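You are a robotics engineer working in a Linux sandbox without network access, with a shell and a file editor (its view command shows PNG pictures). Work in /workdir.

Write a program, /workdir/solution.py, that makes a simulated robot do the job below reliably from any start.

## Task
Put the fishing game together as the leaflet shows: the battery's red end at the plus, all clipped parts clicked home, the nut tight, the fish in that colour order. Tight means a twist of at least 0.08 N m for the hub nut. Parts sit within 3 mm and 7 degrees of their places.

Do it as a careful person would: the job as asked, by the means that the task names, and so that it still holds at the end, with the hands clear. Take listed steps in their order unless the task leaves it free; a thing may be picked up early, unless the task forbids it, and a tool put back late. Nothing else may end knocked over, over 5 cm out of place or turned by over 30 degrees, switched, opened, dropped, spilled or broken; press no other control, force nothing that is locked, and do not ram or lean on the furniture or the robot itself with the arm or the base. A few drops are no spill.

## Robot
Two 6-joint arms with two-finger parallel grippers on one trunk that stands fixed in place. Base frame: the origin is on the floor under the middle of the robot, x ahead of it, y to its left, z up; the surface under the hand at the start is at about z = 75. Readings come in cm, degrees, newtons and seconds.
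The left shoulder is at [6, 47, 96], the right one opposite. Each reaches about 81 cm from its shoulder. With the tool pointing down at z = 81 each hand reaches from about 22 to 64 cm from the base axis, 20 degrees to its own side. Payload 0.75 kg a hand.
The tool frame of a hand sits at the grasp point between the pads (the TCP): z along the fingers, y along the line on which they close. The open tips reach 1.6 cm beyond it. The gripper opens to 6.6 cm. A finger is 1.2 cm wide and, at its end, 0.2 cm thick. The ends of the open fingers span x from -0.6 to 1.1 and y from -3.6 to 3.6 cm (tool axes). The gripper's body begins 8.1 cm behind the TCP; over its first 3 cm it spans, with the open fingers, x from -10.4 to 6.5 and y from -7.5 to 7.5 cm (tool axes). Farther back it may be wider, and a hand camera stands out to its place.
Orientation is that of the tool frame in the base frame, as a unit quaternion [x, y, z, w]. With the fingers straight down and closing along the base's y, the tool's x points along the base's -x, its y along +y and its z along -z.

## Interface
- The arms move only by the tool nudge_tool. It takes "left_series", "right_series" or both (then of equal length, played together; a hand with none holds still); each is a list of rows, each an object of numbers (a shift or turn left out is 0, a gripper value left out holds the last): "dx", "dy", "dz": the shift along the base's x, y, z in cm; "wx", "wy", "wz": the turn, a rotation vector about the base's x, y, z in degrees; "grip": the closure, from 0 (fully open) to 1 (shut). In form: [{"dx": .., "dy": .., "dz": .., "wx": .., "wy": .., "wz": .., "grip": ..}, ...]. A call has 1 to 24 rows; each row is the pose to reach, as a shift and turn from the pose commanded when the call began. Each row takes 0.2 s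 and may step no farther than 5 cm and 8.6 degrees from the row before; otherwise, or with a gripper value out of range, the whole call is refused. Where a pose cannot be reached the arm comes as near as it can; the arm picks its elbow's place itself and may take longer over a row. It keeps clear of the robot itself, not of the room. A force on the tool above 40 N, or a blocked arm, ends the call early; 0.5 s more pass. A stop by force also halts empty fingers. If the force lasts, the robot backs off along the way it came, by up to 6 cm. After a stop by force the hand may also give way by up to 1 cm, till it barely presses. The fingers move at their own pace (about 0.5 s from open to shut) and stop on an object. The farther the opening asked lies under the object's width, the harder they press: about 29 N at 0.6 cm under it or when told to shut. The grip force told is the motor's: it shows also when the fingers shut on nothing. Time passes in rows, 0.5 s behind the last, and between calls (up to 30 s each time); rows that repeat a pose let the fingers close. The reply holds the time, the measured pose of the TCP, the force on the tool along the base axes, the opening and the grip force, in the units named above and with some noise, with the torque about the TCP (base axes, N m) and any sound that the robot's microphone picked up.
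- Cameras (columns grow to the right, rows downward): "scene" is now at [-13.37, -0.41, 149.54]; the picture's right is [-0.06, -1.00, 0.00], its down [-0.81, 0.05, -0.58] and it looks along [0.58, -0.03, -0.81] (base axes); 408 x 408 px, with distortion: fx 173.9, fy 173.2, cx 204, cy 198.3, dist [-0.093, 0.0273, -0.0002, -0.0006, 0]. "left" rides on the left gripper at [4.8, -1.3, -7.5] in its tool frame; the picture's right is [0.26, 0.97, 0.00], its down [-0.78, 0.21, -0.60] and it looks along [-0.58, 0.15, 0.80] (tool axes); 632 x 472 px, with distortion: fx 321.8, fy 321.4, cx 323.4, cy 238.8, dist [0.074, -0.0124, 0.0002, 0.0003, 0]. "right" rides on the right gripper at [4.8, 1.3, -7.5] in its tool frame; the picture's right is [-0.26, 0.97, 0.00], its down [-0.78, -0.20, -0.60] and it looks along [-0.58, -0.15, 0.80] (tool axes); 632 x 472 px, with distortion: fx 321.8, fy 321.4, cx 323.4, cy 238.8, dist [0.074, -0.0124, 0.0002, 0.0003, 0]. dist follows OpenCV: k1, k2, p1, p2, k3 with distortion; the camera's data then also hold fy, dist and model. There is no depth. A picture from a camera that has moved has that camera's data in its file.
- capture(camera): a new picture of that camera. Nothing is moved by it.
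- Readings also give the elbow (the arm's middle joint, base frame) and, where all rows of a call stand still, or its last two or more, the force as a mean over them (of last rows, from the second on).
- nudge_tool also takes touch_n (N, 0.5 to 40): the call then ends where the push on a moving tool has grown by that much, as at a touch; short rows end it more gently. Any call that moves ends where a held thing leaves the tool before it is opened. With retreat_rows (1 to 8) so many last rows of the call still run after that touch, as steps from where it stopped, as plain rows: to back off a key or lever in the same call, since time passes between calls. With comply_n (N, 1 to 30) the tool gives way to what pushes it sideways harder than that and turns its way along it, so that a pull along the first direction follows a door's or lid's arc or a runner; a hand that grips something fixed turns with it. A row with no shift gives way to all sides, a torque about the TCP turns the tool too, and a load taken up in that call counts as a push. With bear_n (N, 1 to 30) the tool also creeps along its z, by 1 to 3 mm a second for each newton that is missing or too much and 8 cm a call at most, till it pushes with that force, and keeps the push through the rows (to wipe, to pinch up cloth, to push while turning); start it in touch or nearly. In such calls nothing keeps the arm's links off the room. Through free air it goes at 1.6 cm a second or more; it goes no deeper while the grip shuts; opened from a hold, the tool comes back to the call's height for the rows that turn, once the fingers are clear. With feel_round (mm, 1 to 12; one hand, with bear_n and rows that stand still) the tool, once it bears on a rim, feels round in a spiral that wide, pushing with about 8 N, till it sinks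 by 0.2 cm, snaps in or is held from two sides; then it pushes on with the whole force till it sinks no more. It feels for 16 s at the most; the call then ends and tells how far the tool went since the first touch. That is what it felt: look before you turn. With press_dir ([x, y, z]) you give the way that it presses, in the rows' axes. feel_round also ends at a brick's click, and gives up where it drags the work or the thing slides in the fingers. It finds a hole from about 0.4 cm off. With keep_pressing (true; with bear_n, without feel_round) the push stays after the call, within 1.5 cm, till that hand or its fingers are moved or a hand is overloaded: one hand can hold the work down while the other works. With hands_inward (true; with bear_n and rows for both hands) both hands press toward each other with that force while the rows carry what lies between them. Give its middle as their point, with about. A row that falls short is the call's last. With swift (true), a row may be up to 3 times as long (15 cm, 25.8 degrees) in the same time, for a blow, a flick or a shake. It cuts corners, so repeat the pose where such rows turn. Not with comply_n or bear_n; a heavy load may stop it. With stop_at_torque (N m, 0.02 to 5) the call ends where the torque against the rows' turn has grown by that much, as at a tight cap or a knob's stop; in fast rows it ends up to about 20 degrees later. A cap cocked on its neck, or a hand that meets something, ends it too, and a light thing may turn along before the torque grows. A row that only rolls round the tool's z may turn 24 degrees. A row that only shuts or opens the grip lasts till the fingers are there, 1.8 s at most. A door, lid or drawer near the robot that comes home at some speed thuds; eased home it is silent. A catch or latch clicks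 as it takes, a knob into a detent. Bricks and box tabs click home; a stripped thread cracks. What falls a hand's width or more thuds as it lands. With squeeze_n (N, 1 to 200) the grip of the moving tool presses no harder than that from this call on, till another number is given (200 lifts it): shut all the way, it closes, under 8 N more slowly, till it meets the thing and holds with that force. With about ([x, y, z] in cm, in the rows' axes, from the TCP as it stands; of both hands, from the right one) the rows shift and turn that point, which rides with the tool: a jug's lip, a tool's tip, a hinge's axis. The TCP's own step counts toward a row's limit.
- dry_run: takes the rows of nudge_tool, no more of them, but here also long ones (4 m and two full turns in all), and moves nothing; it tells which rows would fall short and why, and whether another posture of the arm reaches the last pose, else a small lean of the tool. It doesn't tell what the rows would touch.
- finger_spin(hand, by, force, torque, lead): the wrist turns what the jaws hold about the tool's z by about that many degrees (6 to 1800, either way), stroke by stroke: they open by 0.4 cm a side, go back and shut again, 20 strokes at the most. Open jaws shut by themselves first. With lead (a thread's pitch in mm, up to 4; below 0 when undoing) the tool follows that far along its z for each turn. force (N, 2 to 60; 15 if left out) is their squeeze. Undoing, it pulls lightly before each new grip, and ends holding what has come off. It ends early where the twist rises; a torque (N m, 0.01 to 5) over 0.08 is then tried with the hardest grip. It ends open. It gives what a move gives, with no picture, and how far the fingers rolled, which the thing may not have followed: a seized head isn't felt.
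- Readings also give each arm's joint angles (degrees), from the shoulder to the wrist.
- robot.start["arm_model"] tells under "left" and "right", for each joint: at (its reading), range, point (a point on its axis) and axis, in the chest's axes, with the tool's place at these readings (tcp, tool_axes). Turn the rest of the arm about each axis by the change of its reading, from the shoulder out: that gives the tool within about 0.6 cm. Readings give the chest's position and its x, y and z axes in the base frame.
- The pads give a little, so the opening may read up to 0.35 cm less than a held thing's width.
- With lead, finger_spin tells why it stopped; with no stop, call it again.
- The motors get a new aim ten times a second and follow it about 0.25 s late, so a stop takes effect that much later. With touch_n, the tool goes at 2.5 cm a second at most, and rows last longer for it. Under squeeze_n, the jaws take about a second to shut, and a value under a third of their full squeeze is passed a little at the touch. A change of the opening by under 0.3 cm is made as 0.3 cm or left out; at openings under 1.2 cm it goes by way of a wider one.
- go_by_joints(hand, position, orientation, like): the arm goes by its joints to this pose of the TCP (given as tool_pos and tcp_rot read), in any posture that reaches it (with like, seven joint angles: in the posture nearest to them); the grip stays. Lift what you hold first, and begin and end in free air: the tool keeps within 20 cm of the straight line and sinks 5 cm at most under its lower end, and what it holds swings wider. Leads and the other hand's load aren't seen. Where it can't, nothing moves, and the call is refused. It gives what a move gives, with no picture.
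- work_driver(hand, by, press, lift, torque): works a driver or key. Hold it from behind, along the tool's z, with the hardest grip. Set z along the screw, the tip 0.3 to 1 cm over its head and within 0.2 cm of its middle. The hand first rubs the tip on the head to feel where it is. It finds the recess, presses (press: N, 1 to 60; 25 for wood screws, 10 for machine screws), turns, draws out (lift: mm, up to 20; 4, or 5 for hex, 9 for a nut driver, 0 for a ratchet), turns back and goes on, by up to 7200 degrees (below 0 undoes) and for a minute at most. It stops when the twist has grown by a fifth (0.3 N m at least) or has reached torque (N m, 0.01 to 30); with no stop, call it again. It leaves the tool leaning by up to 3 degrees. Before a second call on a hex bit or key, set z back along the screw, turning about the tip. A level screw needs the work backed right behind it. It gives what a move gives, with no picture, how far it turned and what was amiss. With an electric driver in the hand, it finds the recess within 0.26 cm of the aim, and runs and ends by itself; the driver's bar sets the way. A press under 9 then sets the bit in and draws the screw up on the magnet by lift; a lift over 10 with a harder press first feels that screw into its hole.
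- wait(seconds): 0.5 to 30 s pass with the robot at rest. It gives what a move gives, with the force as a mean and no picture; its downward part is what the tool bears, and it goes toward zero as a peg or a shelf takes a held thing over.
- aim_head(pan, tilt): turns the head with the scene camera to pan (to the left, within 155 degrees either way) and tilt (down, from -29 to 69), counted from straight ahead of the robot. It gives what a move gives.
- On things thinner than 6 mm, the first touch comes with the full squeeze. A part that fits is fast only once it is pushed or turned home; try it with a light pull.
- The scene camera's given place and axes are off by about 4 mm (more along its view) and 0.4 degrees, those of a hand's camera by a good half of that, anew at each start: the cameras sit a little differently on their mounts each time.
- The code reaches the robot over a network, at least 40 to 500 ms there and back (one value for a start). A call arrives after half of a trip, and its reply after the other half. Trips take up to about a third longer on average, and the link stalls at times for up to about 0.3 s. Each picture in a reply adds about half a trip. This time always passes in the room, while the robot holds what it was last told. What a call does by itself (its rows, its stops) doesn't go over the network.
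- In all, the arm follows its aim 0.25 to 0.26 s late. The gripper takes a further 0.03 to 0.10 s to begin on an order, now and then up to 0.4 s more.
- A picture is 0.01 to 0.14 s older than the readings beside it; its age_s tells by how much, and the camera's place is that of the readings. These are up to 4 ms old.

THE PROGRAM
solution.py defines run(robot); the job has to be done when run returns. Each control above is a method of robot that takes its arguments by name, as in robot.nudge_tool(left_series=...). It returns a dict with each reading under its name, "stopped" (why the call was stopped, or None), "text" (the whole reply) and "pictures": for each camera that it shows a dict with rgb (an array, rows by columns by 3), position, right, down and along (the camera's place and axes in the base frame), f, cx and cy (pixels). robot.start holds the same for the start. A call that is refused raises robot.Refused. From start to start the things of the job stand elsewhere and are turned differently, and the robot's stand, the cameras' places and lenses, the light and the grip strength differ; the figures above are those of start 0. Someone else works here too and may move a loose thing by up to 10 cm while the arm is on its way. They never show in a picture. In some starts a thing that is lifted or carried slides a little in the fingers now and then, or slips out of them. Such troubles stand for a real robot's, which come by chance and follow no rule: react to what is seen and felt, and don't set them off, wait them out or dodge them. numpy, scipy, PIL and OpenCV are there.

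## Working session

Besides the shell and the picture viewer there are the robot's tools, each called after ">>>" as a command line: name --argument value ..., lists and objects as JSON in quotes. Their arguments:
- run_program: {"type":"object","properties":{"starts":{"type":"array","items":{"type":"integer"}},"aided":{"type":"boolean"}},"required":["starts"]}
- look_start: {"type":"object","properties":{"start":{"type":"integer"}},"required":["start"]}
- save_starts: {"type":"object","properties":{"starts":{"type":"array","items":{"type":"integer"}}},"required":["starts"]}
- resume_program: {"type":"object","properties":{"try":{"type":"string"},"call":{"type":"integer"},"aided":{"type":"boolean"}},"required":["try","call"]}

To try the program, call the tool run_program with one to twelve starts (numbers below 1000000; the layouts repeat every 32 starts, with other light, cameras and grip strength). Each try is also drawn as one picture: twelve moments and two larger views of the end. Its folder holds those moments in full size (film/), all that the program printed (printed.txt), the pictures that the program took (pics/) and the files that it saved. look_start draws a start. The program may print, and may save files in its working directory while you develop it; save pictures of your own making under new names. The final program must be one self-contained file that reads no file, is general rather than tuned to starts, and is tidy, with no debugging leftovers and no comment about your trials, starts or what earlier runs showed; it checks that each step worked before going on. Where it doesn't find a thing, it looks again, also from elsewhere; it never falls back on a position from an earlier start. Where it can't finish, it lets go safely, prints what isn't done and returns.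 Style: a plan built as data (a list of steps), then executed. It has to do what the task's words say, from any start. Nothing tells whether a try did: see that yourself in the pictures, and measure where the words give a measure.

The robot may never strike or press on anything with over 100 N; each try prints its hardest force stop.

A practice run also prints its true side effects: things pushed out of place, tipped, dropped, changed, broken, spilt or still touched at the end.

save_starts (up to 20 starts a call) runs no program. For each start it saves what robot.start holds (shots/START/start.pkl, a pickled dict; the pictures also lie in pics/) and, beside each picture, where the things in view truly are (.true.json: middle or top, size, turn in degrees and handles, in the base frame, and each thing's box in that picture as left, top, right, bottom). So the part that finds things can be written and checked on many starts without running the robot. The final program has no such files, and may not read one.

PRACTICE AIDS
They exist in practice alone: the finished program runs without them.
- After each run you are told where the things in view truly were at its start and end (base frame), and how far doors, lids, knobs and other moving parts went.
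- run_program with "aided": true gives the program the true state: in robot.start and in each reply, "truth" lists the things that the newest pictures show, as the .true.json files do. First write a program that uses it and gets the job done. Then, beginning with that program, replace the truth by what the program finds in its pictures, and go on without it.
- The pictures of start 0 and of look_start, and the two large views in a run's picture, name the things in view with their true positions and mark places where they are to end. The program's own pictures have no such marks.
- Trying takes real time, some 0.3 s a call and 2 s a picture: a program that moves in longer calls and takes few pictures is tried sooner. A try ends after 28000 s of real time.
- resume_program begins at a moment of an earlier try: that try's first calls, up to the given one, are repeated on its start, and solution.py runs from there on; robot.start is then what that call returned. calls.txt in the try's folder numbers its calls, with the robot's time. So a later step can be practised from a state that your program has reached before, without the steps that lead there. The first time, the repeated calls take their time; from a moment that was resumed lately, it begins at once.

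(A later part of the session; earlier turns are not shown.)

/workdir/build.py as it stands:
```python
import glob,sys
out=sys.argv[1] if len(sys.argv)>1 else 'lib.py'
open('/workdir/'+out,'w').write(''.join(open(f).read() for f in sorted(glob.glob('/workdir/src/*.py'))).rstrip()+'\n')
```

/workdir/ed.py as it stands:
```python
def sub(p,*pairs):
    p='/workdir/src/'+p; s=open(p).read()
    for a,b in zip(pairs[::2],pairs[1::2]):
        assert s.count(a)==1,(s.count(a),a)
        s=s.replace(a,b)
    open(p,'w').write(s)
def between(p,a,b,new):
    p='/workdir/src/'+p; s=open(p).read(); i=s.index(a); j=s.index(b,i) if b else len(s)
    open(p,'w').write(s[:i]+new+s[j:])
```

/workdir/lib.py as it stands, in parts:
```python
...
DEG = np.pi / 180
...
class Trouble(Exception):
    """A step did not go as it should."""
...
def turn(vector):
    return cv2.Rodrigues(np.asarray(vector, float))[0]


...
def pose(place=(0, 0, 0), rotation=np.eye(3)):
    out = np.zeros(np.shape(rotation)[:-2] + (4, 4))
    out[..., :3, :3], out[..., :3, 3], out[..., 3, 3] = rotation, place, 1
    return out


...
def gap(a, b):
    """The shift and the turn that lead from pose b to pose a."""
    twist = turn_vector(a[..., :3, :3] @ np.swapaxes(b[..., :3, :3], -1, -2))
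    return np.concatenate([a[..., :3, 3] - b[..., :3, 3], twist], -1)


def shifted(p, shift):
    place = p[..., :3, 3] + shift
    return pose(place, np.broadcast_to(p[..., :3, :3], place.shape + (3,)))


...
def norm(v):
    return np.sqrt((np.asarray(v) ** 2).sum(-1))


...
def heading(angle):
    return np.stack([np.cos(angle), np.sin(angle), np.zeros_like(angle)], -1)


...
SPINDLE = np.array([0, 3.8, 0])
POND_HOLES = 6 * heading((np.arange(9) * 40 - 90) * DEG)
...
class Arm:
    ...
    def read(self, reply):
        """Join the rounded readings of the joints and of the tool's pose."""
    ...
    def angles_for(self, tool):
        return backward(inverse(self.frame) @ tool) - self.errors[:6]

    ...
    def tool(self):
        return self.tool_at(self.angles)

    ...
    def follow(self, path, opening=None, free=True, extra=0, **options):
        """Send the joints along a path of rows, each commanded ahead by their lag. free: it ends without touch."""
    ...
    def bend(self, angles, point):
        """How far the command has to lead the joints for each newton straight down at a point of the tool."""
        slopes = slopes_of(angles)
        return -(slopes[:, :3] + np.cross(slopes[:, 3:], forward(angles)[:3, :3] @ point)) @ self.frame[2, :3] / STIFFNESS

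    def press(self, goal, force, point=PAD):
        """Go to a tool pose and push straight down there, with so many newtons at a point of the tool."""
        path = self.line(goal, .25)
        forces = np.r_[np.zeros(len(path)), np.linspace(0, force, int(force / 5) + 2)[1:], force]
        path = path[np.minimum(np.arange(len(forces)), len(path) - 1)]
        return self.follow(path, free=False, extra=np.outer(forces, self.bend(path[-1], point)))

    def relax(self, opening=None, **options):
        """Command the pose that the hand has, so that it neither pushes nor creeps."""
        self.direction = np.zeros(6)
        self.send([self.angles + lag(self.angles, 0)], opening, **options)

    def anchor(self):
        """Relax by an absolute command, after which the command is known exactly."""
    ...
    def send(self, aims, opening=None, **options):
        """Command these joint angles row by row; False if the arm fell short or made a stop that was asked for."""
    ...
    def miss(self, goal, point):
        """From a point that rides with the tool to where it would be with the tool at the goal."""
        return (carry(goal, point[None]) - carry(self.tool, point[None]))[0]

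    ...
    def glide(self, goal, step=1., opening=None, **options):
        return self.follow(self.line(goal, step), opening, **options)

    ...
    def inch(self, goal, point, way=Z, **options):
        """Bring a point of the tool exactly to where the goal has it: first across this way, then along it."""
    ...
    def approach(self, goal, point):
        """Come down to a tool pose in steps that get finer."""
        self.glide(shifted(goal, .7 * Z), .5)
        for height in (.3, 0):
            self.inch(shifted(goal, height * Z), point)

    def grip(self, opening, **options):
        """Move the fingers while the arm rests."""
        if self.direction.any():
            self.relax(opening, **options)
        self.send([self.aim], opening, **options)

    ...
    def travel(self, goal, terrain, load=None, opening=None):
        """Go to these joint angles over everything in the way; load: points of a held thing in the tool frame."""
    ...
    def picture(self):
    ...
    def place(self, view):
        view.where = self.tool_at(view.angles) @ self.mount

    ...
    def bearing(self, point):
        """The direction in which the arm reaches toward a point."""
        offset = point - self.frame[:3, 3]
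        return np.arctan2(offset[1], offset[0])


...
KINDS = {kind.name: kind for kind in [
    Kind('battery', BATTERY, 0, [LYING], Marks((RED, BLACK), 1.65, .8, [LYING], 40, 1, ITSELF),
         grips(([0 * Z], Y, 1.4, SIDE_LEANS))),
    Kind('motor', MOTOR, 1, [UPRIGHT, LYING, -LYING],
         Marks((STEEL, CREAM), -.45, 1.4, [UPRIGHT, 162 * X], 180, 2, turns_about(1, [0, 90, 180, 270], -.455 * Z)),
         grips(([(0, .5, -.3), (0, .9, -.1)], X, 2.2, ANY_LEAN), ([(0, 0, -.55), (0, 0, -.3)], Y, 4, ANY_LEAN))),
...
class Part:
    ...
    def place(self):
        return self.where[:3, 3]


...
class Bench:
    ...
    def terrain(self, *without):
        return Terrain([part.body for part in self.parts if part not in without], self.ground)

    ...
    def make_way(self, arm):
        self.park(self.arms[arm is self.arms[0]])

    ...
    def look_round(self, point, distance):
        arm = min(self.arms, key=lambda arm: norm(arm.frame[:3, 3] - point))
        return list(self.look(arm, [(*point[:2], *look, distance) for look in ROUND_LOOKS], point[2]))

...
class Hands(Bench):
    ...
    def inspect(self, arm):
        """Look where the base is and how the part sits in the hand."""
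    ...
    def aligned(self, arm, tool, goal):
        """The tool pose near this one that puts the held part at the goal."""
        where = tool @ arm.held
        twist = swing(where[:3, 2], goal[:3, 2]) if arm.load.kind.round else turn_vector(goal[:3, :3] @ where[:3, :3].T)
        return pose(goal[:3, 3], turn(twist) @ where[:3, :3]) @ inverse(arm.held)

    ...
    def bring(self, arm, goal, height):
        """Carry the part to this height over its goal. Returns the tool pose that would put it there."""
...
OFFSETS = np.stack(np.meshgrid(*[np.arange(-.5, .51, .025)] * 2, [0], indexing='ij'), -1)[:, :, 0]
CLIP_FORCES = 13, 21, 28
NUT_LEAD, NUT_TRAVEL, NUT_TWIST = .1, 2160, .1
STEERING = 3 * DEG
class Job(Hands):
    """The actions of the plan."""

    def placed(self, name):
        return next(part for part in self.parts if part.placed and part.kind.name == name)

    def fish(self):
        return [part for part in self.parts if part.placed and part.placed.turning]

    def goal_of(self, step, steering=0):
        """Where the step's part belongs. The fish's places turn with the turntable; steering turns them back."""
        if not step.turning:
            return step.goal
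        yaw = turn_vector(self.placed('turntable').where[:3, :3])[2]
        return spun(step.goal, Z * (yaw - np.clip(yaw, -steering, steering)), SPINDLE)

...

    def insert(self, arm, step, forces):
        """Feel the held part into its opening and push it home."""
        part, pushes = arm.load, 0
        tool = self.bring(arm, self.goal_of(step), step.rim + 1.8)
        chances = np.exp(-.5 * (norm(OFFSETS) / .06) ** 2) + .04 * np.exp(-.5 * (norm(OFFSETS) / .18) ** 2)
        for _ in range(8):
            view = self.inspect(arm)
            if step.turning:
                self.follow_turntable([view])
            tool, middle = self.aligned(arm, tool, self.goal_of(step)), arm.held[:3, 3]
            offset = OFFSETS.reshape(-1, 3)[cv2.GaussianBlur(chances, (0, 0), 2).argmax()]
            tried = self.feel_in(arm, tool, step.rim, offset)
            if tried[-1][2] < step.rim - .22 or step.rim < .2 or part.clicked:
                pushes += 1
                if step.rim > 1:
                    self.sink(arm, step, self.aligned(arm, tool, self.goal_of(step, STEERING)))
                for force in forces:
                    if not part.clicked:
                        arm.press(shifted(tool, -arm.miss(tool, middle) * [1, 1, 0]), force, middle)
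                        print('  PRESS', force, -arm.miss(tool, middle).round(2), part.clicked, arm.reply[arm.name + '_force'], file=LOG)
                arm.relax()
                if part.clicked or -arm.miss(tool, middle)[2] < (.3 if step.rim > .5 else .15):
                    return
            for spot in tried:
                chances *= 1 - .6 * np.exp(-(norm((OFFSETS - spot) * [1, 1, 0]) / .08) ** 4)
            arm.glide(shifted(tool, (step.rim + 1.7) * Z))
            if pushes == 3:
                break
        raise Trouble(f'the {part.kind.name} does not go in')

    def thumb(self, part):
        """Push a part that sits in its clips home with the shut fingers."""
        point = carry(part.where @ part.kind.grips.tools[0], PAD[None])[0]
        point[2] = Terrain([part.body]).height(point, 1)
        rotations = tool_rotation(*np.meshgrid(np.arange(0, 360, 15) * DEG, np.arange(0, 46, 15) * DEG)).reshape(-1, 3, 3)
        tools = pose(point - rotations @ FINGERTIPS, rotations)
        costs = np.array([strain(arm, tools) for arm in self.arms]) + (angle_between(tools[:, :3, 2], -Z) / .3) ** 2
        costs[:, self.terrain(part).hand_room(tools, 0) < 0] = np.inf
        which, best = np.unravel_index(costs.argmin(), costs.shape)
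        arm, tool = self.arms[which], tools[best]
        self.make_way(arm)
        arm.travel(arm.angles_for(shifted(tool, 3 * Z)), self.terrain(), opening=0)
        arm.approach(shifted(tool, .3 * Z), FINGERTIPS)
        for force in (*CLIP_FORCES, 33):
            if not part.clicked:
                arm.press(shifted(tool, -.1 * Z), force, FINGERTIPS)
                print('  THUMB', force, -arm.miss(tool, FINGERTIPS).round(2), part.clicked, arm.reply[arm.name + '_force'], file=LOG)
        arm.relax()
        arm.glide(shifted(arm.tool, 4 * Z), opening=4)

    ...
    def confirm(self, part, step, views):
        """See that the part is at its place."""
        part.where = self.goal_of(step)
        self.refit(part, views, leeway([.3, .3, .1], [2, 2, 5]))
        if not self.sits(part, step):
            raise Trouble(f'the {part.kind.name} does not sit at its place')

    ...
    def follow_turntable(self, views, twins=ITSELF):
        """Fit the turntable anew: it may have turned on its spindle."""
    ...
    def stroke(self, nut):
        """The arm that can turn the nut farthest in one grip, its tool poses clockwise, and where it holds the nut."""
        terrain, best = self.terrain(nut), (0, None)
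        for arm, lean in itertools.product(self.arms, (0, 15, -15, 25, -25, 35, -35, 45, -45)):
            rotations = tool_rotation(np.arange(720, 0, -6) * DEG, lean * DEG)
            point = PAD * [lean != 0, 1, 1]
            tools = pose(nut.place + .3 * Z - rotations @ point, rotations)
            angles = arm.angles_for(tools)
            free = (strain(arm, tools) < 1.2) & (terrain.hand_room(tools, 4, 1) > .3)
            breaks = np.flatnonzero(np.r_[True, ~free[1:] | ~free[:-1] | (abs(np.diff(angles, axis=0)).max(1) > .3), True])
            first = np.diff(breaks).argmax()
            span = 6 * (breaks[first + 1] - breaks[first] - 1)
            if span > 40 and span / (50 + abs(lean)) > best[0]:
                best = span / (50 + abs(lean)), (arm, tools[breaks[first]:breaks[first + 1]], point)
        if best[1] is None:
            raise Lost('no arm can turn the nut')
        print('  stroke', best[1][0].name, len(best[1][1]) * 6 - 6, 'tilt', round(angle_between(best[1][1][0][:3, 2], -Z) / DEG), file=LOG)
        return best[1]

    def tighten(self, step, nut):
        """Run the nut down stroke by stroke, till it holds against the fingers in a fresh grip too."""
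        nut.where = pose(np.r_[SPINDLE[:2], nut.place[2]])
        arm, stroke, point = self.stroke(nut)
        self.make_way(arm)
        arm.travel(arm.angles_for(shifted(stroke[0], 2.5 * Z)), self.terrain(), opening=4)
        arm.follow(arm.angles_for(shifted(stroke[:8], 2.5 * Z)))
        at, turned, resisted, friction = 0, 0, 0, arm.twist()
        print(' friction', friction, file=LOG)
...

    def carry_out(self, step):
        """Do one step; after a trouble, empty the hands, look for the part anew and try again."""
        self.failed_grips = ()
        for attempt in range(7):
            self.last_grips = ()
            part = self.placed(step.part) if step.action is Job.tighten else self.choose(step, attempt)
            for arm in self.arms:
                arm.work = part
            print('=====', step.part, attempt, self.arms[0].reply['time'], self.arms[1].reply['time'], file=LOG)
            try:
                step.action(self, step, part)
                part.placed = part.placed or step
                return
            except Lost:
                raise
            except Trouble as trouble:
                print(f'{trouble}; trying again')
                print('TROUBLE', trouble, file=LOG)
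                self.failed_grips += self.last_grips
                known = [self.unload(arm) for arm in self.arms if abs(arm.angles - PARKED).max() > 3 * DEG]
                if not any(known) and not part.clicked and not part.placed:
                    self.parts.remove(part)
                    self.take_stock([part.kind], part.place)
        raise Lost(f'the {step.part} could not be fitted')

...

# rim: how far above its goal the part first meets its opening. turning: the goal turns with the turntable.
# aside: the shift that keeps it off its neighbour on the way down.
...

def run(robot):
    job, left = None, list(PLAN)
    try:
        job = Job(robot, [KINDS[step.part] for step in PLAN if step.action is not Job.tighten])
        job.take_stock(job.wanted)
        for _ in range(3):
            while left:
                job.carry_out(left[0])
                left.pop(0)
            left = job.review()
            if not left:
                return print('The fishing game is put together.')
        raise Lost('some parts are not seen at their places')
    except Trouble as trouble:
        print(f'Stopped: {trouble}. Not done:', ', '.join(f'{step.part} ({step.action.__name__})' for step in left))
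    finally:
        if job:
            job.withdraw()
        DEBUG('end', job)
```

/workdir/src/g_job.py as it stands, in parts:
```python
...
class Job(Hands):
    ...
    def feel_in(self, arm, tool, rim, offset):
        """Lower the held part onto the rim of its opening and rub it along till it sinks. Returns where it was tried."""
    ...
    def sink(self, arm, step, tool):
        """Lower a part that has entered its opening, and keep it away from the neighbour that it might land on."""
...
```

```bash
cd /workdir && cat src/ef_finding.py src/f_bench.py
```

```text
# ---------------------------------------------------------------- finding the parts

SURE = .45
FLOOR = Shape(BOARD.solids[:2] + BASE.solids, spacing=5)
BARE = Terrain([(FLOOR, np.eye(4))])


def votes(views, low, high, cell, paints):
    """For each cell of a box and each paint: how well the views, the near and steep ones most, show that paint there."""
    cells = np.stack(np.meshgrid(*[np.arange(a, b, cell) for a, b in zip(low, high)], indexing='ij'), -1)
    flat = cells.reshape(-1, 3)
    total, weight = np.zeros((len(flat), len(paints)), np.float32), np.full((len(flat), 1), .25, np.float32)
    for view in views:
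        pixels, sight = view.project(flat), view.where[:3, 3] - flat
        seen = np.flatnonzero(view.shows(pixels) & (norm(sight) < 45))
        column, row = (pixels[seen] + .5).astype(int).T
        share = (np.minimum(25 / norm(sight[seen]), 1.2) ** 2 * unit(sight[seen])[:, 2].clip(0))[:, None]
        features = view.features(view.image[row, column])[:, None]
        total[seen] += share * likeness(features, list(paints)) * unlike_wood(features)
        weight[seen] += share
    return cells, (total / weight).reshape(*cells.shape[:3], -1)


def patches(cells, vote, radius):
    """The places where a vote stands out in a circle of about this radius, the clearest first."""
    size = radius / (cells[1, 0, 0, 0] - cells[0, 0, 0, 0])
    inner, outer = (gaussian_filter(vote, (k * size, k * size, 1.2), mode='nearest') for k in (.5, 1.5))
    relief = inner - outer
    peaks = (relief == maximum_filter(relief, (2 * int(size) + 1, 2 * int(size) + 1, 99))) & (relief > .07)
    return cells[peaks][np.argsort(-relief[peaks])]


def best_views(views, point, count):
    """Near views that show the point, from directions that differ."""
    views = [view for view in views if view.shows(view.project(point + .8 * np.r_[np.eye(3), -np.eye(3)])).all()]
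    sights = np.array([view.where[:3, 3] - point for view in views]).reshape(-1, 3)
    merits, chosen = unit(sights)[:, 2].clip(0, .75) / norm(sights) ** 2, []
    while len(chosen) < min(count, len(views)):
        chosen.append(merits.argmax())
        merits *= np.minimum(angle_between(sights, sights[chosen[-1]]) / (35 * DEG), 1) ** 2 - 1e-6
    return [views[k] for k in chosen]


def guesses(kind, spot, views, ground):
    """Poses in which the part fills the room that has its colours and no more, for each way in which it can lie or
    lean. It lies no lower than on the bare board and no higher than on the ground with all that stands there."""
    marks, rng = kind.marks, np.random.default_rng(0)
    cell, reach = max(.2, kind.span / 40), np.array([kind.span + 2, kind.span + 2, 4.5])
    grid = np.pad(votes(views, spot - reach, spot + reach, cell, marks.paints)[1].max(-1), 1)
    inner, shell = kind.shape.inner, kind.shape.scatter(.1, .6)
    strides = .4 + .12 * kind.shape.size * (kind.span > 5)

    def rises(poses):
        return [-terrain.headroom(poses, kind.points, None) for terrain in (BARE, ground)]

    def filling(poses, points):
        index = ((carry(poses, points) - spot + reach) / cell + 1.5).astype(int).clip(0, np.subtract(grid.shape, 1))
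        return grid[index[..., 0], index[..., 1], index[..., 2]].mean(-1)

    def search(attitudes, count, axes):
        poses = pose(spot + rng.normal(size=(len(attitudes), 3)) * [.3, .3, 1] - attitudes @ kind.mark, attitudes)
        for scale, spare in ((1, 3), (.7, 2), (.5, 1), (.3, 1), (.15, 1), (0, 1)):
            poses = shifted(poses, np.clip(0, *rises(poses))[:, None] * Z)
            merits = filling(poses, inner) - .7 * filling(poses, shell)
            poses, kept = poses[np.argsort(-merits)], []
            while len(poses) and len(kept) < count * spare:
                kept.append(poses[0])
                poses = poses[kind.unlikeness(poses, poses[0]) > 35 * DEG]
            twists = rng.normal(size=(50, 6)) * scale * (np.arange(50) > 0)[:, None]
            marked = np.array(kept)[:, None] @ shifted(np.eye(4), kind.mark + twists[:, :3] * strides)
            turns = Rotation.from_rotvec(twists[:, 3:] * axes * min(.3, .5 / kind.span)).as_matrix()
            poses = (pose(marked[..., :3, 3], turns @ marked[..., :3, :3]) @ pose(-kind.mark)).reshape(-1, 4, 4)
        return [(merits.max(), where) for where in kept]

    yaws = about(2, np.arange(0, 360, 3) * DEG)
    found = [guess for tilt in marks.lies for guess in search(yaws @ turn(tilt * DEG), marks.guesses, Z)]
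    attitudes = Rotation.random(6000, 0).as_matrix()
    leaning = abs(angle_between(attitudes[:, :, 2], Z) - norm(marks.lies[0]) * DEG) < marks.leans * DEG
    found += search(attitudes[leaning][:400 * marks.guesses], 2 * marks.guesses, 1)
    least = max(.6 * max(merit for merit, _ in found), .12)
    for where in [where @ twin for merit, where in found if merit > least for twin in marks.twins]:
        lowest, highest = rises(where)
        for rise in np.linspace(lowest, highest, min(int((highest - lowest) / .5 + 1.5), 4)):
            yield shifted(where, rise * Z)


def fill(shape, where, views, others=()):
    """How well the pixels on which the shape should show have its paints."""
    total = count = 0
    for view in views:
        pixels = view.project(carry(where, shape.inner))
        pixels = pixels[view.shows(pixels)]
        rays, eye = view.rays(pixels), view.where[:3, 3]
        depth, paint, _ = cast([(shape, where)], eye, rays)
        shown = (paint >= 0) & (depth < cast(others, eye, rays)[0])
        if shown.any():
            features = view.features(view.colours(pixels[shown]))
            total += likeness(features, paint[shown]) @ unlike_wood(features)
            count += shown.sum()
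    return total / (count + 5)


def sighting(kind, starts, views, others):
    """The best fit from these first guesses, and from poses about it if it leaves a doubt. Its score also tells how
    well the colours agree, and that the part does not reach into what it lies on."""
    spread, rng = leeway([.4, .4, .15], np.array([8, 8, 12]) * min(1, 3 / kind.span)), np.random.default_rng(0)

    def merit(fit):
        return fit.score / (1 + 10 * FLOOR.contains(carry(fit.where, kind.points), -.25).mean())

    fits, score = [], 0
    for _ in range(3):
        rough = [fit_pose(kind.shape, where, views, spread, (7, 4) if kind.span < 5 else (16, 8, 4), most=80) for where in starts]
        fits += [fit_pose(kind.shape, fit.where, views, spread, (5, 3, 3), others) for fit in sorted(rough, key=merit)[-3:]]
        best, before = max(fits, key=merit), score
        score = merit(best) * fill(kind.shape, best.where, views, others)
        if not max(.12, before + .02) < score < SURE + .05:
            break
        twists = rng.normal(size=(16, 6)) * np.repeat([.1, min(.4, .8 / kind.span)], 3)
        starts = [best.where @ twin @ twisted(twist) for twist, twin in zip(twists, itertools.cycle(kind.marks.twins))]
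    return Part(kind, kind.plain(best.where), score * min(.5 + len(views) / 6, 1))


def overlap(a, b):
    """Whether two parts take up the same room. One that is in place has openings for others."""
    def within(one, other):
        return other.kind.shape.contains(carry(inverse(other.where) @ one.where, one.kind.shape.inner)).mean()
    return max(within(a, b), within(b, a)) > (.4 if a.placed or b.placed else .12)


def on_table(places, margin=0):
    return (places[..., 0] > TABLE_EDGE - margin) & ~CLUTTER.contains(places, -margin)


def pick(sightings, wanted, known, least):
    """The best sightings, no more of a kind than wanted and none in the room of another."""
    found, wanted = [], list(wanted)
    for one in sorted(sightings, key=lambda one: -one.score):
        if one.score > least and one.kind in wanted and not any(overlap(one, other) for other in known + found):
            wanted.remove(one.kind)
            found.append(one)
    return found


def sightings(wanted, views, low, high, fixed, known):
    """Where these kinds of parts may be in a box of the work frame. known: the other parts."""
    kinds = sorted(dict.fromkeys(wanted), key=lambda kind: -kind.span)
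    paints = sorted({kind.marks.paints[0] for kind in kinds})
    cells, vote = votes(views, low, high, .5, paints)
    ground, seen = Terrain(fixed + [part.body for part in known]), []
    vote *= ((cells[..., 2] > BARE.height(cells)) & (cells[..., 2] < ground.height(cells, 2) + 3.5))[..., None]
    for kind in kinds:
        spots = patches(cells, vote[..., paints.index(kind.marks.paints[0])], kind.marks.radius)
        tried = 0
        for spot in spots[on_table(spots, .5)]:
            sure = pick(seen, wanted, known, SURE)
            if tried == 10 or [one.kind for one in sure].count(kind) == wanted.count(kind):
                break
            seeing = best_views(views, spot, 6)
            taken = any(one.kind.shape.contains(carry(inverse(one.where), spot[None]), .3) for one in known + sure
                        if one.kind.marks.paints[0] in (*kind.marks.paints, WHITE, STEEL))
            starts = [] if taken or not seeing else list(guesses(kind, spot, seeing, ground))
            if starts:
                seen.append(sighting(kind, starts, seeing[:4], fixed + [one.body for one in known + sure]))
                tried += 1
    return [one for one in seen if on_table(one.place)]


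# ---------------------------------------------------------------- the bench

PARKED = np.array([0, -25, 95, 0, 100, 0]) * DEG
# Looks: x and y of the target, turn from the arm's bearing, lean, sway, distance. The left arm mirrors the first set.
BASE_LOOKS = [(0, -3, -40, 0, 0, 30), (0, -6, 15, -15, 0, 26), (-2, -4, 70, 0, 15, 23), (-4, -4, 125, -20, 0, 22),
              (0, -4, 30, 25, -15, 22), (2, 0, -20, 30, 15, 25), (-4, -3, -75, 15, -15, 21),
              (-6, -2, -125, -15, 0, 22), (-10, -4, -40, -35, 0, 22)]
SIDE_LOOKS = {'right': [(-13, -22, -45, -10, 0, 25), (-14, -36, -20, -10, 0, 24), (-8, -30, -15, -10, 0, 23),
                        (3, -34, -80, -40, 0, 23), (22, -33, 35, -40, 0, 22), (2, -38, 100, 20, 0, 30)],
              'left': [(-18, 6, -10, -10, 0, 30), (-16, 12, -40, -10, 0, 24), (-8, 40, -100, 15, 0, 29),
                       (-14, 28, 30, -20, 0, 22), (0, 30, 65, -40, 0, 25), (-16, 20, 90, -10, 0, 22)]}
# Turn, lean and sway of the looks round one thing.
ROUND_LOOKS = [(-60, 0, -15), (0, -20, 0), (60, 0, 15)]
FICKLE = 'cog', 'nut', 'motor'
UNKNOWN = Shape([box((-18, 28), (-55, 50), (0, 6), WOOD)], 20)
TABLE_TOP = np.array([-20, -54, 0]), np.array([32, 54, 9])


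def find_base(shot):
    """The robot's pose in the work frame, roughly, from a picture of the head's camera."""
    view = View(shot, camera_pose(shot))
    xs, ys = np.arange(10, 90, .5), np.arange(-45, 45, .5)
    plane = np.stack(np.meshgrid(xs, ys, [75 + BASE_TOP], indexing='ij'), -1)[:, :, 0]
    features = view.features(view.colours(view.project(plane)))
    blue, label = likeness(features, BLUE), likeness(features, LABEL)
    patch = np.stack(np.meshgrid(*[np.arange(-20, 20.1, .5)] * 2, [0], indexing='ij'), -1)[:, :, 0]
    best = (.45, None)
    for yaw in np.arange(-30, 31, 3) * DEG:
        local = patch @ turn(Z * yaw)
        inside, near = ((abs(local[..., :2]) < half).all(-1) for half in ([10.4, 13.5], [14, 17]))
        sticker = (abs(local[..., :2] - [-5.5, -9]) < [1.5, 3.5]).all(-1)
        score = (cv2.filter2D(blue, -1, inside / inside.sum() - (near & ~inside) / (near & ~inside).sum())
                 + cv2.filter2D(label, -1, .2 * sticker / sticker.sum()))
        row, column = np.unravel_index(score.argmax(), score.shape)
        if score.max() > best[0]:
            best = score.max(), inverse(pose((xs[row], ys[column], 75), turn(Z * yaw)))
    return best[1]


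class Bench:
    """The two arms, and what they know of the things on the table."""

    def __init__(self, robot, wanted):
        self.robot, self.wanted, self.parts = robot, wanted, []
        stand = self.find_stand()
        self.arms = [Arm(robot, name, stand) for name in ('right', 'left')]
        self.fixed = [(BOARD, np.eye(4)), (BASE, np.eye(4)), (FITTINGS, np.eye(4))]
        self.ground = Terrain(self.fixed + [(CLUTTER, np.eye(4)), (PLATFORM, stand)])

    def find_stand(self):
        """Where the robot stands. If the base is not seen at once, the arms make way and the head looks about."""
        stand = find_base(self.robot.start['pictures']['scene'])
        for pan, tilt in ((0, 52), (15, 45), (-15, 45), (0, 62)):
            if stand is not None:
                break
            for name in ('right', 'left'):
                arm = Arm(self.robot, name, np.eye(4))
                arm.follow(arm.paced([arm.angles, PARKED]))
            self.robot.aim_head(pan=pan, tilt=tilt)
            stand = find_base(self.robot.capture(camera='scene')['pictures']['scene'])
        if stand is None:
            raise Trouble('the base of the game is not to be seen')
        return stand

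    def terrain(self, *without):
        return Terrain([part.body for part in self.parts if part not in without], self.ground)

    def cover(self):
        """The terrain, with room for the parts that have not been found."""
        return Terrain([(UNKNOWN, np.eye(4))] * bool(self.missing()), self.terrain())

    def missing(self):
        return list((Counter(self.wanted) - Counter(part.kind for part in self.parts)).elements())

    def around(self, part):
        """What may hide the part or lie behind it."""
        return self.fixed + [other.body for other in self.parts if other is not part and norm(other.place - part.place) < 14]

    def park(self, arm):
        if abs(arm.angles - PARKED).max() > 3 * DEG:
            arm.travel(PARKED, self.cover())

    def make_way(self, arm):
        self.park(self.arms[arm is self.arms[0]])

    def look(self, arm, looks, height=2):
        """Take pictures, one for each look that the arm can reach."""
        self.make_way(arm)
        terrain = self.cover()
        for x, y, yaw, lean, sway, distance in looks:
            target = np.array([x, y, height])
            angles = arm.viewpoint(target, arm.bearing(target) + yaw * DEG, lean * DEG, distance, terrain, sway * DEG)
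            if angles is not None:
                arm.travel(angles, terrain)
                yield arm.picture()

    def look_round(self, point, distance):
        arm = min(self.arms, key=lambda arm: norm(arm.frame[:3, 3] - point))
        return list(self.look(arm, [(*point[:2], *look, distance) for look in ROUND_LOOKS], point[2]))

    def check_base(self, view):
        """Tune the arm's errors on the base, as far as the picture shows it."""
        count = len(view.arm.sightings)
        spread, reaches = ((leeway(4, 5), (60, 30, 15, 8, 4, 3)) if count < 3 else
                           (leeway(1.5, 2), (30, 15, 8, 4, 3)) if count < 7 else (leeway(.5, .8), (8, 4, 3)))
        fit = fit_pose(BASE, np.eye(4), [view], spread, reaches, self.fixed[::2], 500)
        print(view.arm.name[0], round(fit.score, 2), end='; ', file=LOG)
        if fit.score > .2:
            view.arm.sight(view, fit)

    def find_tint(self, arm, views):
        """A camera's colour cast, by the board's wood."""
        pixels = np.stack(np.meshgrid(np.arange(10., 630, 20), np.arange(10., 470, 20)), -1).reshape(-1, 2)
        samples = [view.colours(pixels)[view.shows(pixels) & (paint == WOOD)] for view in views
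                   for _, paint, _ in [cast(self.fixed, view.where[:3, 3], view.rays(pixels))]]
        arm.tint[:2] = np.median(colour_features(np.concatenate(samples)), 0)[:2] - [.165, -.33]

    def survey(self, turn_by):
        """Pictures of the whole table. They also tune an arm that has not seen enough of the base yet."""
        views = []
        for arm in self.arms:
            mirror = np.array([1, 0, -1, 1, -1, 1] if arm.name == 'left' else [1] * 6)
            looks = np.r_[BASE_LOOKS * mirror, SIDE_LOOKS[arm.name]] + [0, 0, turn_by, 0, 0, 0]
            tuning, own = not arm.tuned, []
            for view in self.look(arm, looks):
                own.append(view)
                if tuning:
                    self.check_base(view)
            if tuning and arm.tuned:
                for view in own:
                    arm.place(view)
                self.find_tint(arm, own)
            views += own * arm.tuned
        return views

    def look_closer(self, one):
        """What close pictures show at and about a part that was sighted."""
        mark, reach = carry(one.where, one.kind.mark[None])[0], np.array([one.kind.marks.radius + 3] * 2 + [4])
        views = self.look_round(mark, 15 + one.kind.span)
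        near = sightings(self.missing(), views, mark - reach, mark + reach, self.fixed, self.parts)
        if views and not any(other.kind is one.kind and other.score > SURE for other in near):
            near.append(sighting(one.kind, [one.where], views, self.around(one)))
        for other in near:
            if other.kind is one.kind and one.score > SURE and norm(other.place - one.place) < .6:
                other.score = max(other.score, (other.score + one.score) / 2)
        print('closer', one.kind.name, one.place.round(1), round(one.score, 2), len(views), [(p.kind.name, p.place.round(1).tolist(), round(float(p.score), 2)) for p in near if p.score > .15], file=LOG)
        DEBUG('closer', one, views)
        return near

    def spot(self, views, low, high):
        """Add the missing parts that these views show in a box. Doubtful and small ones get a closer look first."""
        seen, likely = sightings(self.missing(), views, low, high, self.fixed, self.parts), []
        self.parts += [one for one in pick(seen, self.missing(), self.parts, SURE) if one.kind.name not in FICKLE]
        for _ in range(3):
            for one in pick(seen, self.missing(), self.parts, .15):
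                if pick([one], self.missing(), self.parts, 0):
                    near = self.look_closer(one)
                    self.parts += pick(near, self.missing(), self.parts, SURE)
                    seen, likely = [other for other in seen if norm(other.place - one.place) > 2], likely + near
        self.parts += pick(likely, self.missing(), self.parts, .27)
        DEBUG('stock', self, views)

    def take_stock(self, kinds, near=None):
        """Find the missing parts of these kinds: about where one was last, then all over the table, and again from
        elsewhere."""
        if near is not None:
            near = np.r_[near[:2], 2]
            self.spot(self.look_round(near, 32), np.maximum(near - 14, TABLE_TOP[0]), np.minimum(near + 14, TABLE_TOP[1]))
        for turn_by in (0, 35, -35):
            if set(kinds) & set(self.missing()) or not all(arm.tuned for arm in self.arms):
                self.spot(self.survey(turn_by), *TABLE_TOP)
        if not all(arm.tuned for arm in self.arms):
            raise Trouble('the hand cameras do not see the base')
```

```bash
cd /workdir && cat > t42.py <<'EOF'
"""t42.py PART PREFIX... : taps and presses of a part"""
import sys,glob,re
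for d in sorted(sum((glob.glob(f'/workdir/runs/{p}_start*') for p in sys.argv[2:]),[])):
    try: L=open(d+'/log.txt').read().splitlines()
    except OSError: continue
    on=False;row=''
    for l in L+['=====']:
        if l.startswith('====='):
            if row: print(d[-11:],row)
            row=''; on=sys.argv[1] in l
        if not on: continue
        if 'TAP' in l: z=[float(t.split()[2]) for t in re.findall(r'\(([^)]*)\)',l)]; row+=f'tap {z[0]:.2f}'+(f'..{z[-1]:.2f}({len(z)})' if len(z)>1 else '')+' '
        if 'PRESS' in l or 'THUMB' in l: row+='|'+l.split()[0][0]+l.split()[1]+' '+re.findall(r'\[([^\]]*)\]',l)[0].split()[2]+(' CLICK' if 'True' in l else '')+' '
EOF
for p in motor battery cog housing; do echo $p; python3 t42.py $p 033 034; done
```

```text
motor
/033_start1 tap 0.65..0.61(8) tap 0.27..0.07(3) |P13 -0.02 |P21 -0.14 CLICK 
033_start10 tap 0.09 |P13 0.04 |P21 -0.04 CLICK 
/033_start3 tap 0.07 |P13 -0.13 CLICK 
033_start32 tap 0.01 |P13 -0.12 CLICK 
033_start37 tap 0.07 |P13 -0.01 |P21 -0.17 CLICK 
/033_start4 tap 0.08 |P13 -0.11 CLICK 
033_start50 tap 0.07 |P13 0.03 |P21 -0.1 CLICK 
/033_start7 tap 0.04 |P13 -0.07 |P21 -0.14 |P28 -0.14 |T13 0.06 CLICK 
034_start11 tap 0.07 |P13 -0.08 CLICK 
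034_start12 tap 0.10 |P13 0.07 |P21 -0.04 CLICK 
034_start13 tap 0.06 |P13 0.03 |P21 -0.05 CLICK 
034_start14 tap 0.44..0.13(8) tap 0.23..0.25(8) tap 0.24..0.28(8) tap 0.51..0.55(7) tap 0.21..0.23(8) tap 0.18..0.22(8) tap 0.20..0.11(2) |P13 0.09 |P21 0.07 |P28 -0.04 CLICK 
034_start15 tap 0.35..0.10(4) |P13 0.05 |P21 -0.07 CLICK 
034_start17 tap 0.05 |P13 0.01 |P21 -0.13 CLICK 
034_start19 tap 0.19..0.11(2) |P13 0.08 |P21 0.05 |P28 -0.07 CLICK 
034_start21 tap 0.19..0.13(8) tap 0.21..0.26(8) tap 0.52..0.54(6) tap 0.23..0.22(8) tap 0.22..0.26(8) tap 0.19..0.25(8) tap 0.50..0.54(7) tap 0.22..0.25(8) 
034_start21 tap 0.08 |P13 0.04 |P21 -0.09 CLICK 
/034_start6 tap 0.38..0.06(3) |P13 0.03 |P21 -0.07 CLICK 
/034_start9 tap 0.08 |P13 0.02 |P21 -0.01 |P28 -0.11 CLICK 
battery
/033_start1 tap 0.10 
033_start10 tap -0.00 
/033_start3 tap 0.15 
033_start32 tap -0.03 
033_start37 tap 0.04 
/033_start4 tap 0.14 
033_start50 tap 0.08 
/033_start7 tap 0.18 
034_start11 tap -0.04 
034_start12 tap -0.01 
034_start13 tap 0.09 |P13 -0.11 CLICK 
034_start14 tap 0.03 |P13 -0.26 CLICK 
034_start15 tap -0.01 
034_start17 tap 0.03 
034_start19 tap 0.10 |P13 -0.11 CLICK 
034_start21 tap 0.07 
/034_start6 tap 0.28 |P13 -0.13 CLICK 
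/034_start9 tap -0.01 
cog
/033_start1 tap 0.91..0.66(5) |P13 0.05 CLICK 
033_start10 tap 1.07..0.88(6) tap 1.00..0.61(3) |P13 0.14 CLICK 
/033_start3 tap 0.78..0.50(2) |P13 -0.06 CLICK 
033_start32 tap 0.46 |P13 0.02 CLICK 
033_start37 tap 0.34 |P13 0.05 CLICK 
/033_start4 tap 0.39 |P13 0.13 |P21 -0.12 CLICK 
033_start50 tap 0.82..0.57(2) |P13 -0.03 CLICK 
/033_start7 tap 0.90..0.22(2) |P13 -0.02 CLICK 
034_start11 tap 0.42 |P13 0.02 CLICK 
034_start12 tap 0.88..0.26(4) |P13 0.15 |P21 0.02 CLICK 
034_start13 tap 0.45 |P13 -0. CLICK 
034_start14 tap 0.99..0.95(6) tap 0.52 |P13 0.04 CLICK 
034_start15 tap 0.49 |P13 -0.06 CLICK 
034_start17 tap 0.88..0.86(5) tap 0.86..0.32(2) |P13 0.06 |P21 -0.02 CLICK 
034_start19 tap 0.60 |P13 -0.03 CLICK 
034_start21 tap 0.59 |P13 0.07 CLICK 
/034_start6 tap 0.75..0.30(2) |P13 0.01 |P21 -0.14 CLICK 
/034_start9 tap 0.80..0.49(2) |P13 -0.03 CLICK 
housing
/033_start1 tap 0.15 |P13 0.14 |P21 0.03 CLICK 
033_start10 tap 0.15 |P13 0.13 |P21 0.04 CLICK 
/033_start3 tap 0.11 |P13 0.11 |P21 0.08 |P28 -0.01 CLICK 
033_start32 tap 0.08 |P13 0.04 |P21 -0.06 CLICK 
033_start37 tap 0.13 |P13 0.09 |P21 -0.04 CLICK 
/033_start4 tap 0.13 |P13 0.11 |P21 -0.02 CLICK 
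033_start50 tap 0.13 |P13 0.13 |P21 0.03 CLICK 
/033_start7 tap 0.14 |P13 0.07 |P21 -0.02 CLICK 
034_start11 tap 0.13 |P13 0.12 |P21 -0.03 CLICK 
034_start12 tap 0.15 |P13 0.15 |P21 -0.01 CLICK 
034_start13 tap 0.17 |P13 0.13 |P21 0.14 |P28 0.1 CLICK 
034_start14 tap 0.12 |P13 0.12 |P21 -0.02 CLICK 
034_start15 tap 0.17 |P13 0.16 |P21 0.04 CLICK 
034_start17 tap 0.13 |P13 0.09 |P21 0.11 |P28 -0.01 CLICK 
034_start19 tap 0.12 |P13 0.07 |P21 0.07 |P28 -0.02 CLICK 
034_start21 tap 0.15 |P13 0.12 |P21 0.05 CLICK 
/034_start6 tap 0.17 |P13 0.11 |P21 -0.05 CLICK 
/034_start9 tap 0.14 |P13 0.14 |P21 0.01 CLICK 
```

```bash
cd /workdir && cp -r src src_bak_034 && cat ed.py && python3 - <<'EOF'
from ed import *
g='g_job.py'
between(g,'    def feel_in(','    def sink(','''    def feel_in(self, arm, step, tool, offset):
        """Lower the held part onto the rim of its opening and rub it along till it sinks. Returns the places tried."""
        middle = arm.held[:3, 3]
        outward = heading(np.array(arm.bearing(tool[:3, 3])))
        arm.approach(shifted(tool, offset - .04 * outward + (step.rim + .3) * Z), middle)
        arm.inch(shifted(tool, offset - .04 * outward + (step.rim - .5) * Z), middle, free=False)
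        tried = [-arm.miss(tool, middle)]
        if tried[0][2] > step.inside and arm.reply[arm.name + '_force'][2] < 4.5:
            arm.send([arm.aim + 3 * arm.bend(arm.angles, middle)])
            tried.append(-arm.miss(tool, middle))
        way = -np.sign((tried[-1] - offset) @ outward)
        for _ in range(7):
            if tried[-1][2] < step.inside:
                break
            if way * (tried[-1] - offset) @ outward > .13:
                if np.ptp(np.array(tried) @ outward) > .3:
                    break
                way = -way
            arm.rub(.14 * way * outward, middle)
            tried.append(-arm.miss(tool, middle))
        print('  TAP', offset[:2].round(2), 'rim', step.rim, ' '.join(f'({t @ outward:.2f} {np.cross(outward, t)[2]:.2f} {t[2]:.2f})' for t in tried), arm.reply[arm.name + '_force'], file=LOG)
        return tried

''')
print(open('src/'+g).read().count('def sink('))
EOF
grep -n "def sink" -A3 src/g_job.py
```

```text
def sub(p,*pairs):
    p='/workdir/src/'+p; s=open(p).read()
    for a,b in zip(pairs[::2],pairs[1::2]):
        assert s.count(a)==1,(s.count(a),a)
        s=s.replace(a,b)
    open(p,'w').write(s)
def between(p,a,b,new):
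    p='/workdir/src/'+p; s=open(p).read(); i=s.index(a); j=s.index(b,i) if b else len(s)
    open(p,'w').write(s[:i]+new+s[j:])
1
240:    def sink(self, arm, step, tool):
241-        """Lower a part that has entered its opening, and keep it away from the neighbour that it might land on."""
242-        middle = arm.held[:3, 3]
243-        arm.inch(shifted(tool, step.aside), middle, free=False)
```

```bash
cd /workdir && python3 - <<'EOF'
from ed import *
g='g_job.py'
between(g,'    def insert(','    def thumb(','''    def push(self, arm, step, tool, forces):
        """Push the held part down, harder each time, till it clicks. One that can slide in its clips is led back."""
        part, middle = arm.load, arm.held[:3, 3]
        for force in forces:
            if not part.clicked:
                offset = -arm.miss(tool, middle) * [1, 1, 0]
                arm.press(shifted(tool, offset - 1.5 * step.slides * (offset @ step.slides)), force, middle)
                print('  PRESS', force, -arm.miss(tool, middle).round(2), part.clicked, arm.reply[arm.name + '_force'], file=LOG)
        arm.relax()
        offset = -arm.miss(tool, middle)
        return part.clicked or (offset[2] < (.3 if step.rim > .5 else .15) and abs(offset @ step.slides) < .2)

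    def insert(self, arm, step, forces):
        """Feel the held part into its opening and push it home."""
        part, pushes = arm.load, 0
        tool = self.bring(arm, self.goal_of(step), step.rim + 1.8)
        chances = np.exp(-.5 * (norm(OFFSETS) / .06) ** 2) + .04 * np.exp(-.5 * (norm(OFFSETS) / .18) ** 2)
        for _ in range(8):
            view = self.inspect(arm)
            if step.turning:
                self.follow_turntable([view])
            tool = self.aligned(arm, tool, self.goal_of(step))
            offset = OFFSETS.reshape(-1, 3)[cv2.GaussianBlur(chances, (0, 0), 2).argmax()]
            tried = self.feel_in(arm, step, tool, offset)
            if tried[-1][2] < step.inside or part.clicked:
                pushes += 1
                if step.rim > 1:
                    self.sink(arm, step, self.aligned(arm, tool, self.goal_of(step, STEERING)))
                if self.push(arm, step, tool, forces):
                    return
            for spot in tried:
                chances *= 1 - .6 * np.exp(-(norm((OFFSETS - spot) * [1, 1, 0]) / .08) ** 4)
            arm.glide(shifted(tool, (step.rim + 1.7) * Z))
            if pushes == 3:
                break
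        raise Trouble(f'the {part.kind.name} does not go in')

''')
sub(g,'for force in (*CLIP_FORCES, 33):','for force in CLIP_FORCES:')
between(g,'    def tighten(','    def carry_out(','''    def grip_nut(self, arm, tool, point, squeeze):
        """Bring a point of the open hand to the nut and shut the fingers on it."""
        for _ in range(3):
            for _ in range(3):
                if norm(arm.miss(tool, point) * [1, 1, .5]) > .12:
                    arm.inch(tool, point)
            arm.grip(0, squeeze_n=squeeze)
            print('  grip', arm.miss(tool, point).round(2), arm.opening, arm.reply[arm.name + '_grasp_force'], end='', file=LOG)
            if 2.1 < arm.opening < 2.9:
                return
            print(' MISSED', file=LOG)
            arm.grip(4)
            arm.anchor()
            tool = shifted(tool, -.2 * Z)
        raise Trouble('the fingers have not got the nut')

    def tighten(self, step, nut):
        """Run the nut down stroke by stroke, till it holds against the fingers in a fresh grip too."""
        nut.where = shifted(step.goal, NUT_LEAD * max(self.thread_left, 0) * Z)
        arm, stroke, point = self.stroke(nut)
        self.make_way(arm)
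        arm.travel(arm.angles_for(shifted(stroke[0], 2.5 * Z)), self.terrain(), opening=4)
        arm.follow(arm.angles_for(shifted(stroke[:8], 2.5 * Z)))
        at, turned, resisted, friction = 0, 0, 0, arm.twist()
        print(' friction', friction, file=LOG)
        for _ in range(70):
            tools = shifted(stroke, (step.goal[2, 3] + NUT_LEAD * max(self.thread_left, 0) - nut.place[2]) * Z)
            if at > len(tools) - 5:
                arm.follow(arm.angles_for(shifted(tools[at::-1], .6 * Z)))
                at = 0
            elif at == 0:
                arm.glide(shifted(tools[0], .6 * Z))
            self.grip_nut(arm, tools[at], point, 22 if resisted else 16)
            rows = 4 if resisted else min(max((self.thread_left - 150) // NUT_ROW, 7), len(tools) - 1 - at)
            path = arm.angles_for(shifted(tools[at + 1:at + rows + 1], np.outer(np.arange(rows), -NUT_ROW * NUT_LEAD * Z)))
            push = 3 * (turned < 360) * np.array([arm.bend(angles, point) for angles in path])
            arrived = arm.follow(path, free=False, extra=push, **({} if resisted else {'stop_at_torque': .13}))
            rows = norm(gap(tools[at:at + rows + 1], arm.tool)[:, 3:]).argmin()
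            at, turned, self.thread_left = at + rows, turned + NUT_ROW * rows, self.thread_left - NUT_ROW * rows
            twist = arm.twist() - friction
            resisted = resisted + 1 if twist > NUT_TWIST or not (arrived or resisted) else 0
            print('  turned', turned, arm.miss(tools[at], point).round(2), arm.opening, 'twist', round(twist, 2), resisted, arm.reply[arm.name + '_force'], arm.reply['time'], arm.reply.get('heard', ''), file=LOG)
            arm.grip(4)
            tight = resisted == (2 if self.thread_left < 100 else 4)
            if tight or turned > NUT_TRAVEL + 720:
                break
        if not tight:
            self.thread_left = NUT_TRAVEL
            raise Trouble('the nut does not get tight')
        arm.glide(shifted(arm.tool, 4 * Z))
        self.confirm(nut, step, [arm.picture()])
        self.follow_turntable(self.look_round(nut.place - 2 * Z, 22), KINDS['turntable'].marks.twins)

''')
sub(g,'NUT_LEAD, NUT_TRAVEL, NUT_TWIST = .1, 2160, .1','''# The nut: degrees for each row of a stroke and for its whole thread, its lead for each degree, and a tight one's twist.
NUT_ROW, NUT_TRAVEL, NUT_LEAD, NUT_TWIST = 6, 2160, .1 / 360, .1''',
'''    """The actions of the plan."""
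''','''    """The actions of the plan."""
    thread_left = NUT_TRAVEL
''',
'np.arange(720, 0, -6)','np.arange(720, 0, -NUT_ROW)','span = 6 * (breaks','span = NUT_ROW * (breaks')
between(g,'# rim: how far above','def run(','''# rim: how far above its goal a part first meets its opening. inside: the height under which it has entered it.
# turning: the goal turns with the turntable. aside: the shift that keeps the part off its neighbour on the way down.
# slides: the direction in which its clips leave it free.
Step = namedtuple('Step', 'action part goal rim inside turning aside slides', defaults=(0, 0, False, 0 * Y, 0 * Y))
PLAN = [
    Step(Job.clip_in, 'battery', pose((0, -11, 2.98), turn(90 * DEG * Y)), .1, .5),
    Step(Job.clip_in, 'motor', pose((0, -6.8, 3.38)), .33, .29),
    Step(Job.clip_in, 'cog', pose((0, -5.36, 4.42)), .9, .68),
    Step(Job.clip_in, 'housing', pose((0, -8.82, 4.42)), .1, .5),
    Step(Job.set_in, 'turntable', pose(SPINDLE + 4.95 * Z), 4.05, 3.83, aside=.12 * Y),
    Step(Job.set_in, 'nut', pose(SPINDLE + 7.7 * Z), .6, .38),
    Step(Job.tighten, 'nut', pose(SPINDLE + 7.1 * Z)),
    *[Step(Job.set_in, f'{colour} fish', pose(SPINDLE + hole + 5.6 * Z), 1.2, .98, turning=True)
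      for hole, colour in zip(POND_HOLES, ('red', 'yellow', 'white') * 3)],
    *[Step(Job.clip_in, 'rod', pose((x, -1, 4.6), turn(-90 * DEG * X)), .1, .5, slides=Y) for x in (9.2, -9.2)],
]


''')
EOF
python3 build.py && python3 -c "import lib" && awk 'length>120 && !/file=LOG/ {print FILENAME": "FNR": "length}' src/*.py; python3 -m pyflakes lib.py 2>&1 | head; python3 -m pycodestyle --version 2>&1 | head -1
```

```text
src/b_shapes.py: 106: 122
src/c_vision.py: 28: 122
src/c_vision.py: 149: 121
src/d_arm.py: 82: 125
src/d_arm.py: 193: 122
src/d_arm.py: 328: 121
src/e_parts.py: 76: 121
src/e_parts.py: 84: 122
src/e_parts.py: 153: 123
src/ef_finding.py: 9: 121
src/ef_finding.py: 113: 130
src/ef_finding.py: 114: 124
src/f_bench.py: 77: 125
src/f_bench.py: 168: 122
src/g_job.py: 16: 131
src/g_job.py: 133: 121
src/g_job.py: 135: 123
src/g_job.py: 216: 130
src/g_job.py: 292: 122
src/g_job.py: 368: 123
src/g_job.py: 412: 123
python3.13: No module named pyflakes
python3.13: No module named pycodestyle
```

```bash
cd /workdir && awk 'length>120 && !/file=LOG/ {print FILENAME":"FNR":"$0}' src/*.py
```

```text
src/b_shapes.py:106:    disc(1.28, 1.11, LIME, (.8, 1.98, 0)), disc(1.09, 1.11, LIME, (-1.1, -.83, 0)), disc(.9, 1.11, LIME, (1.2, -2.62, 0)),
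src/c_vision.py:28:    distance = ((red - depth * deep_red) ** 2 + (blue - depth * deep_blue) ** 2) / (scatter ** 2 + 6 * np.exp(-2 * light))
src/c_vision.py:149:            step = np.linalg.solve(firmness + stiffness, weighted @ ((pull * offsets).sum(1) / total) + stiffness @ home)
src/d_arm.py:82:    rise = np.arctan2(wrist[..., 2], norm(wrist[..., :2])) + np.arccos(np.clip((a * a + c * c - b * b) / (2 * a * c), -1, 1))
src/d_arm.py:193:        return -(slopes[:, :3] + np.cross(slopes[:, 3:], forward(angles)[:3, :3] @ point)) @ self.frame[2, :3] / STIFFNESS
src/d_arm.py:328:            room = np.minimum(*(terrain.hand_room(tools, width, 2) for width in (self.opening, opening or self.opening)))
src/e_parts.py:76:    Kind('turntable', TURNTABLE, 9, [UPRIGHT], Marks((TEAL,), -.6, 7, [UPRIGHT], 25, 1, turns_about(2, range(0, 40, 8))),
src/e_parts.py:84:    Kind('rod', ROD, 0, [LYING], Marks((ORANGE,), -5.5, 1.2, [LYING], 20, 1, shifted(np.eye(4), np.outer([-1, 0, 1], Z))),
src/e_parts.py:153:            free = spots[(abs(terrain.height(spots[:, None] + carry(attitude, footprint), 0) - spots[:, 2:]) < .08).all(1)]
src/ef_finding.py:9:    """For each cell of a box and each paint: how well the views, the near and steep ones most, show that paint there."""
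src/ef_finding.py:113:        rough = [fit_pose(kind.shape, where, views, spread, (7, 4) if kind.span < 5 else (16, 8, 4), most=80) for where in starts]
src/ef_finding.py:114:        fits += [fit_pose(kind.shape, fit.where, views, spread, (5, 3, 3), others) for fit in sorted(rough, key=merit)[-3:]]
src/f_bench.py:77:        return self.fixed + [other.body for other in self.parts if other is not part and norm(other.place - part.place) < 14]
src/f_bench.py:168:            self.spot(self.look_round(near, 32), np.maximum(near - 14, TABLE_TOP[0]), np.minimum(near + 14, TABLE_TOP[1]))
src/g_job.py:16:        near, far = (fit_pose(shape, part.where, views, spread, reaches, others) for reaches in ((14, 7, 4, 3), (36, 16, 7, 4, 3)))
src/g_job.py:133:                     if terrain.height(stop[:3, 3]) < BAY_FLOOR and norm(stop[:3, 3] - part.place) > 7 + other.kind.span]
src/g_job.py:135:                stop = min(stops, key=lambda stop: self.effort(other, stop) + 4 * other.kind.unlikeness(stop, other.where))
src/g_job.py:216:        loose.sort(key=lambda part: self.effort(part, part.where) + kind.unlikeness(part.where, goal) - 9 * (part.place[2] > 4.6))
src/g_job.py:292:        rotations = tool_rotation(*np.meshgrid(np.arange(0, 360, 15) * DEG, np.arange(0, 46, 15) * DEG)).reshape(-1, 3, 3)
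src/g_job.py:368:            breaks = np.flatnonzero(np.r_[True, ~free[1:] | ~free[:-1] | (abs(np.diff(angles, axis=0)).max(1) > .3), True])
src/g_job.py:412:            path = arm.angles_for(shifted(tools[at + 1:at + rows + 1], np.outer(np.arange(rows), -NUT_ROW * NUT_LEAD * Z)))
```

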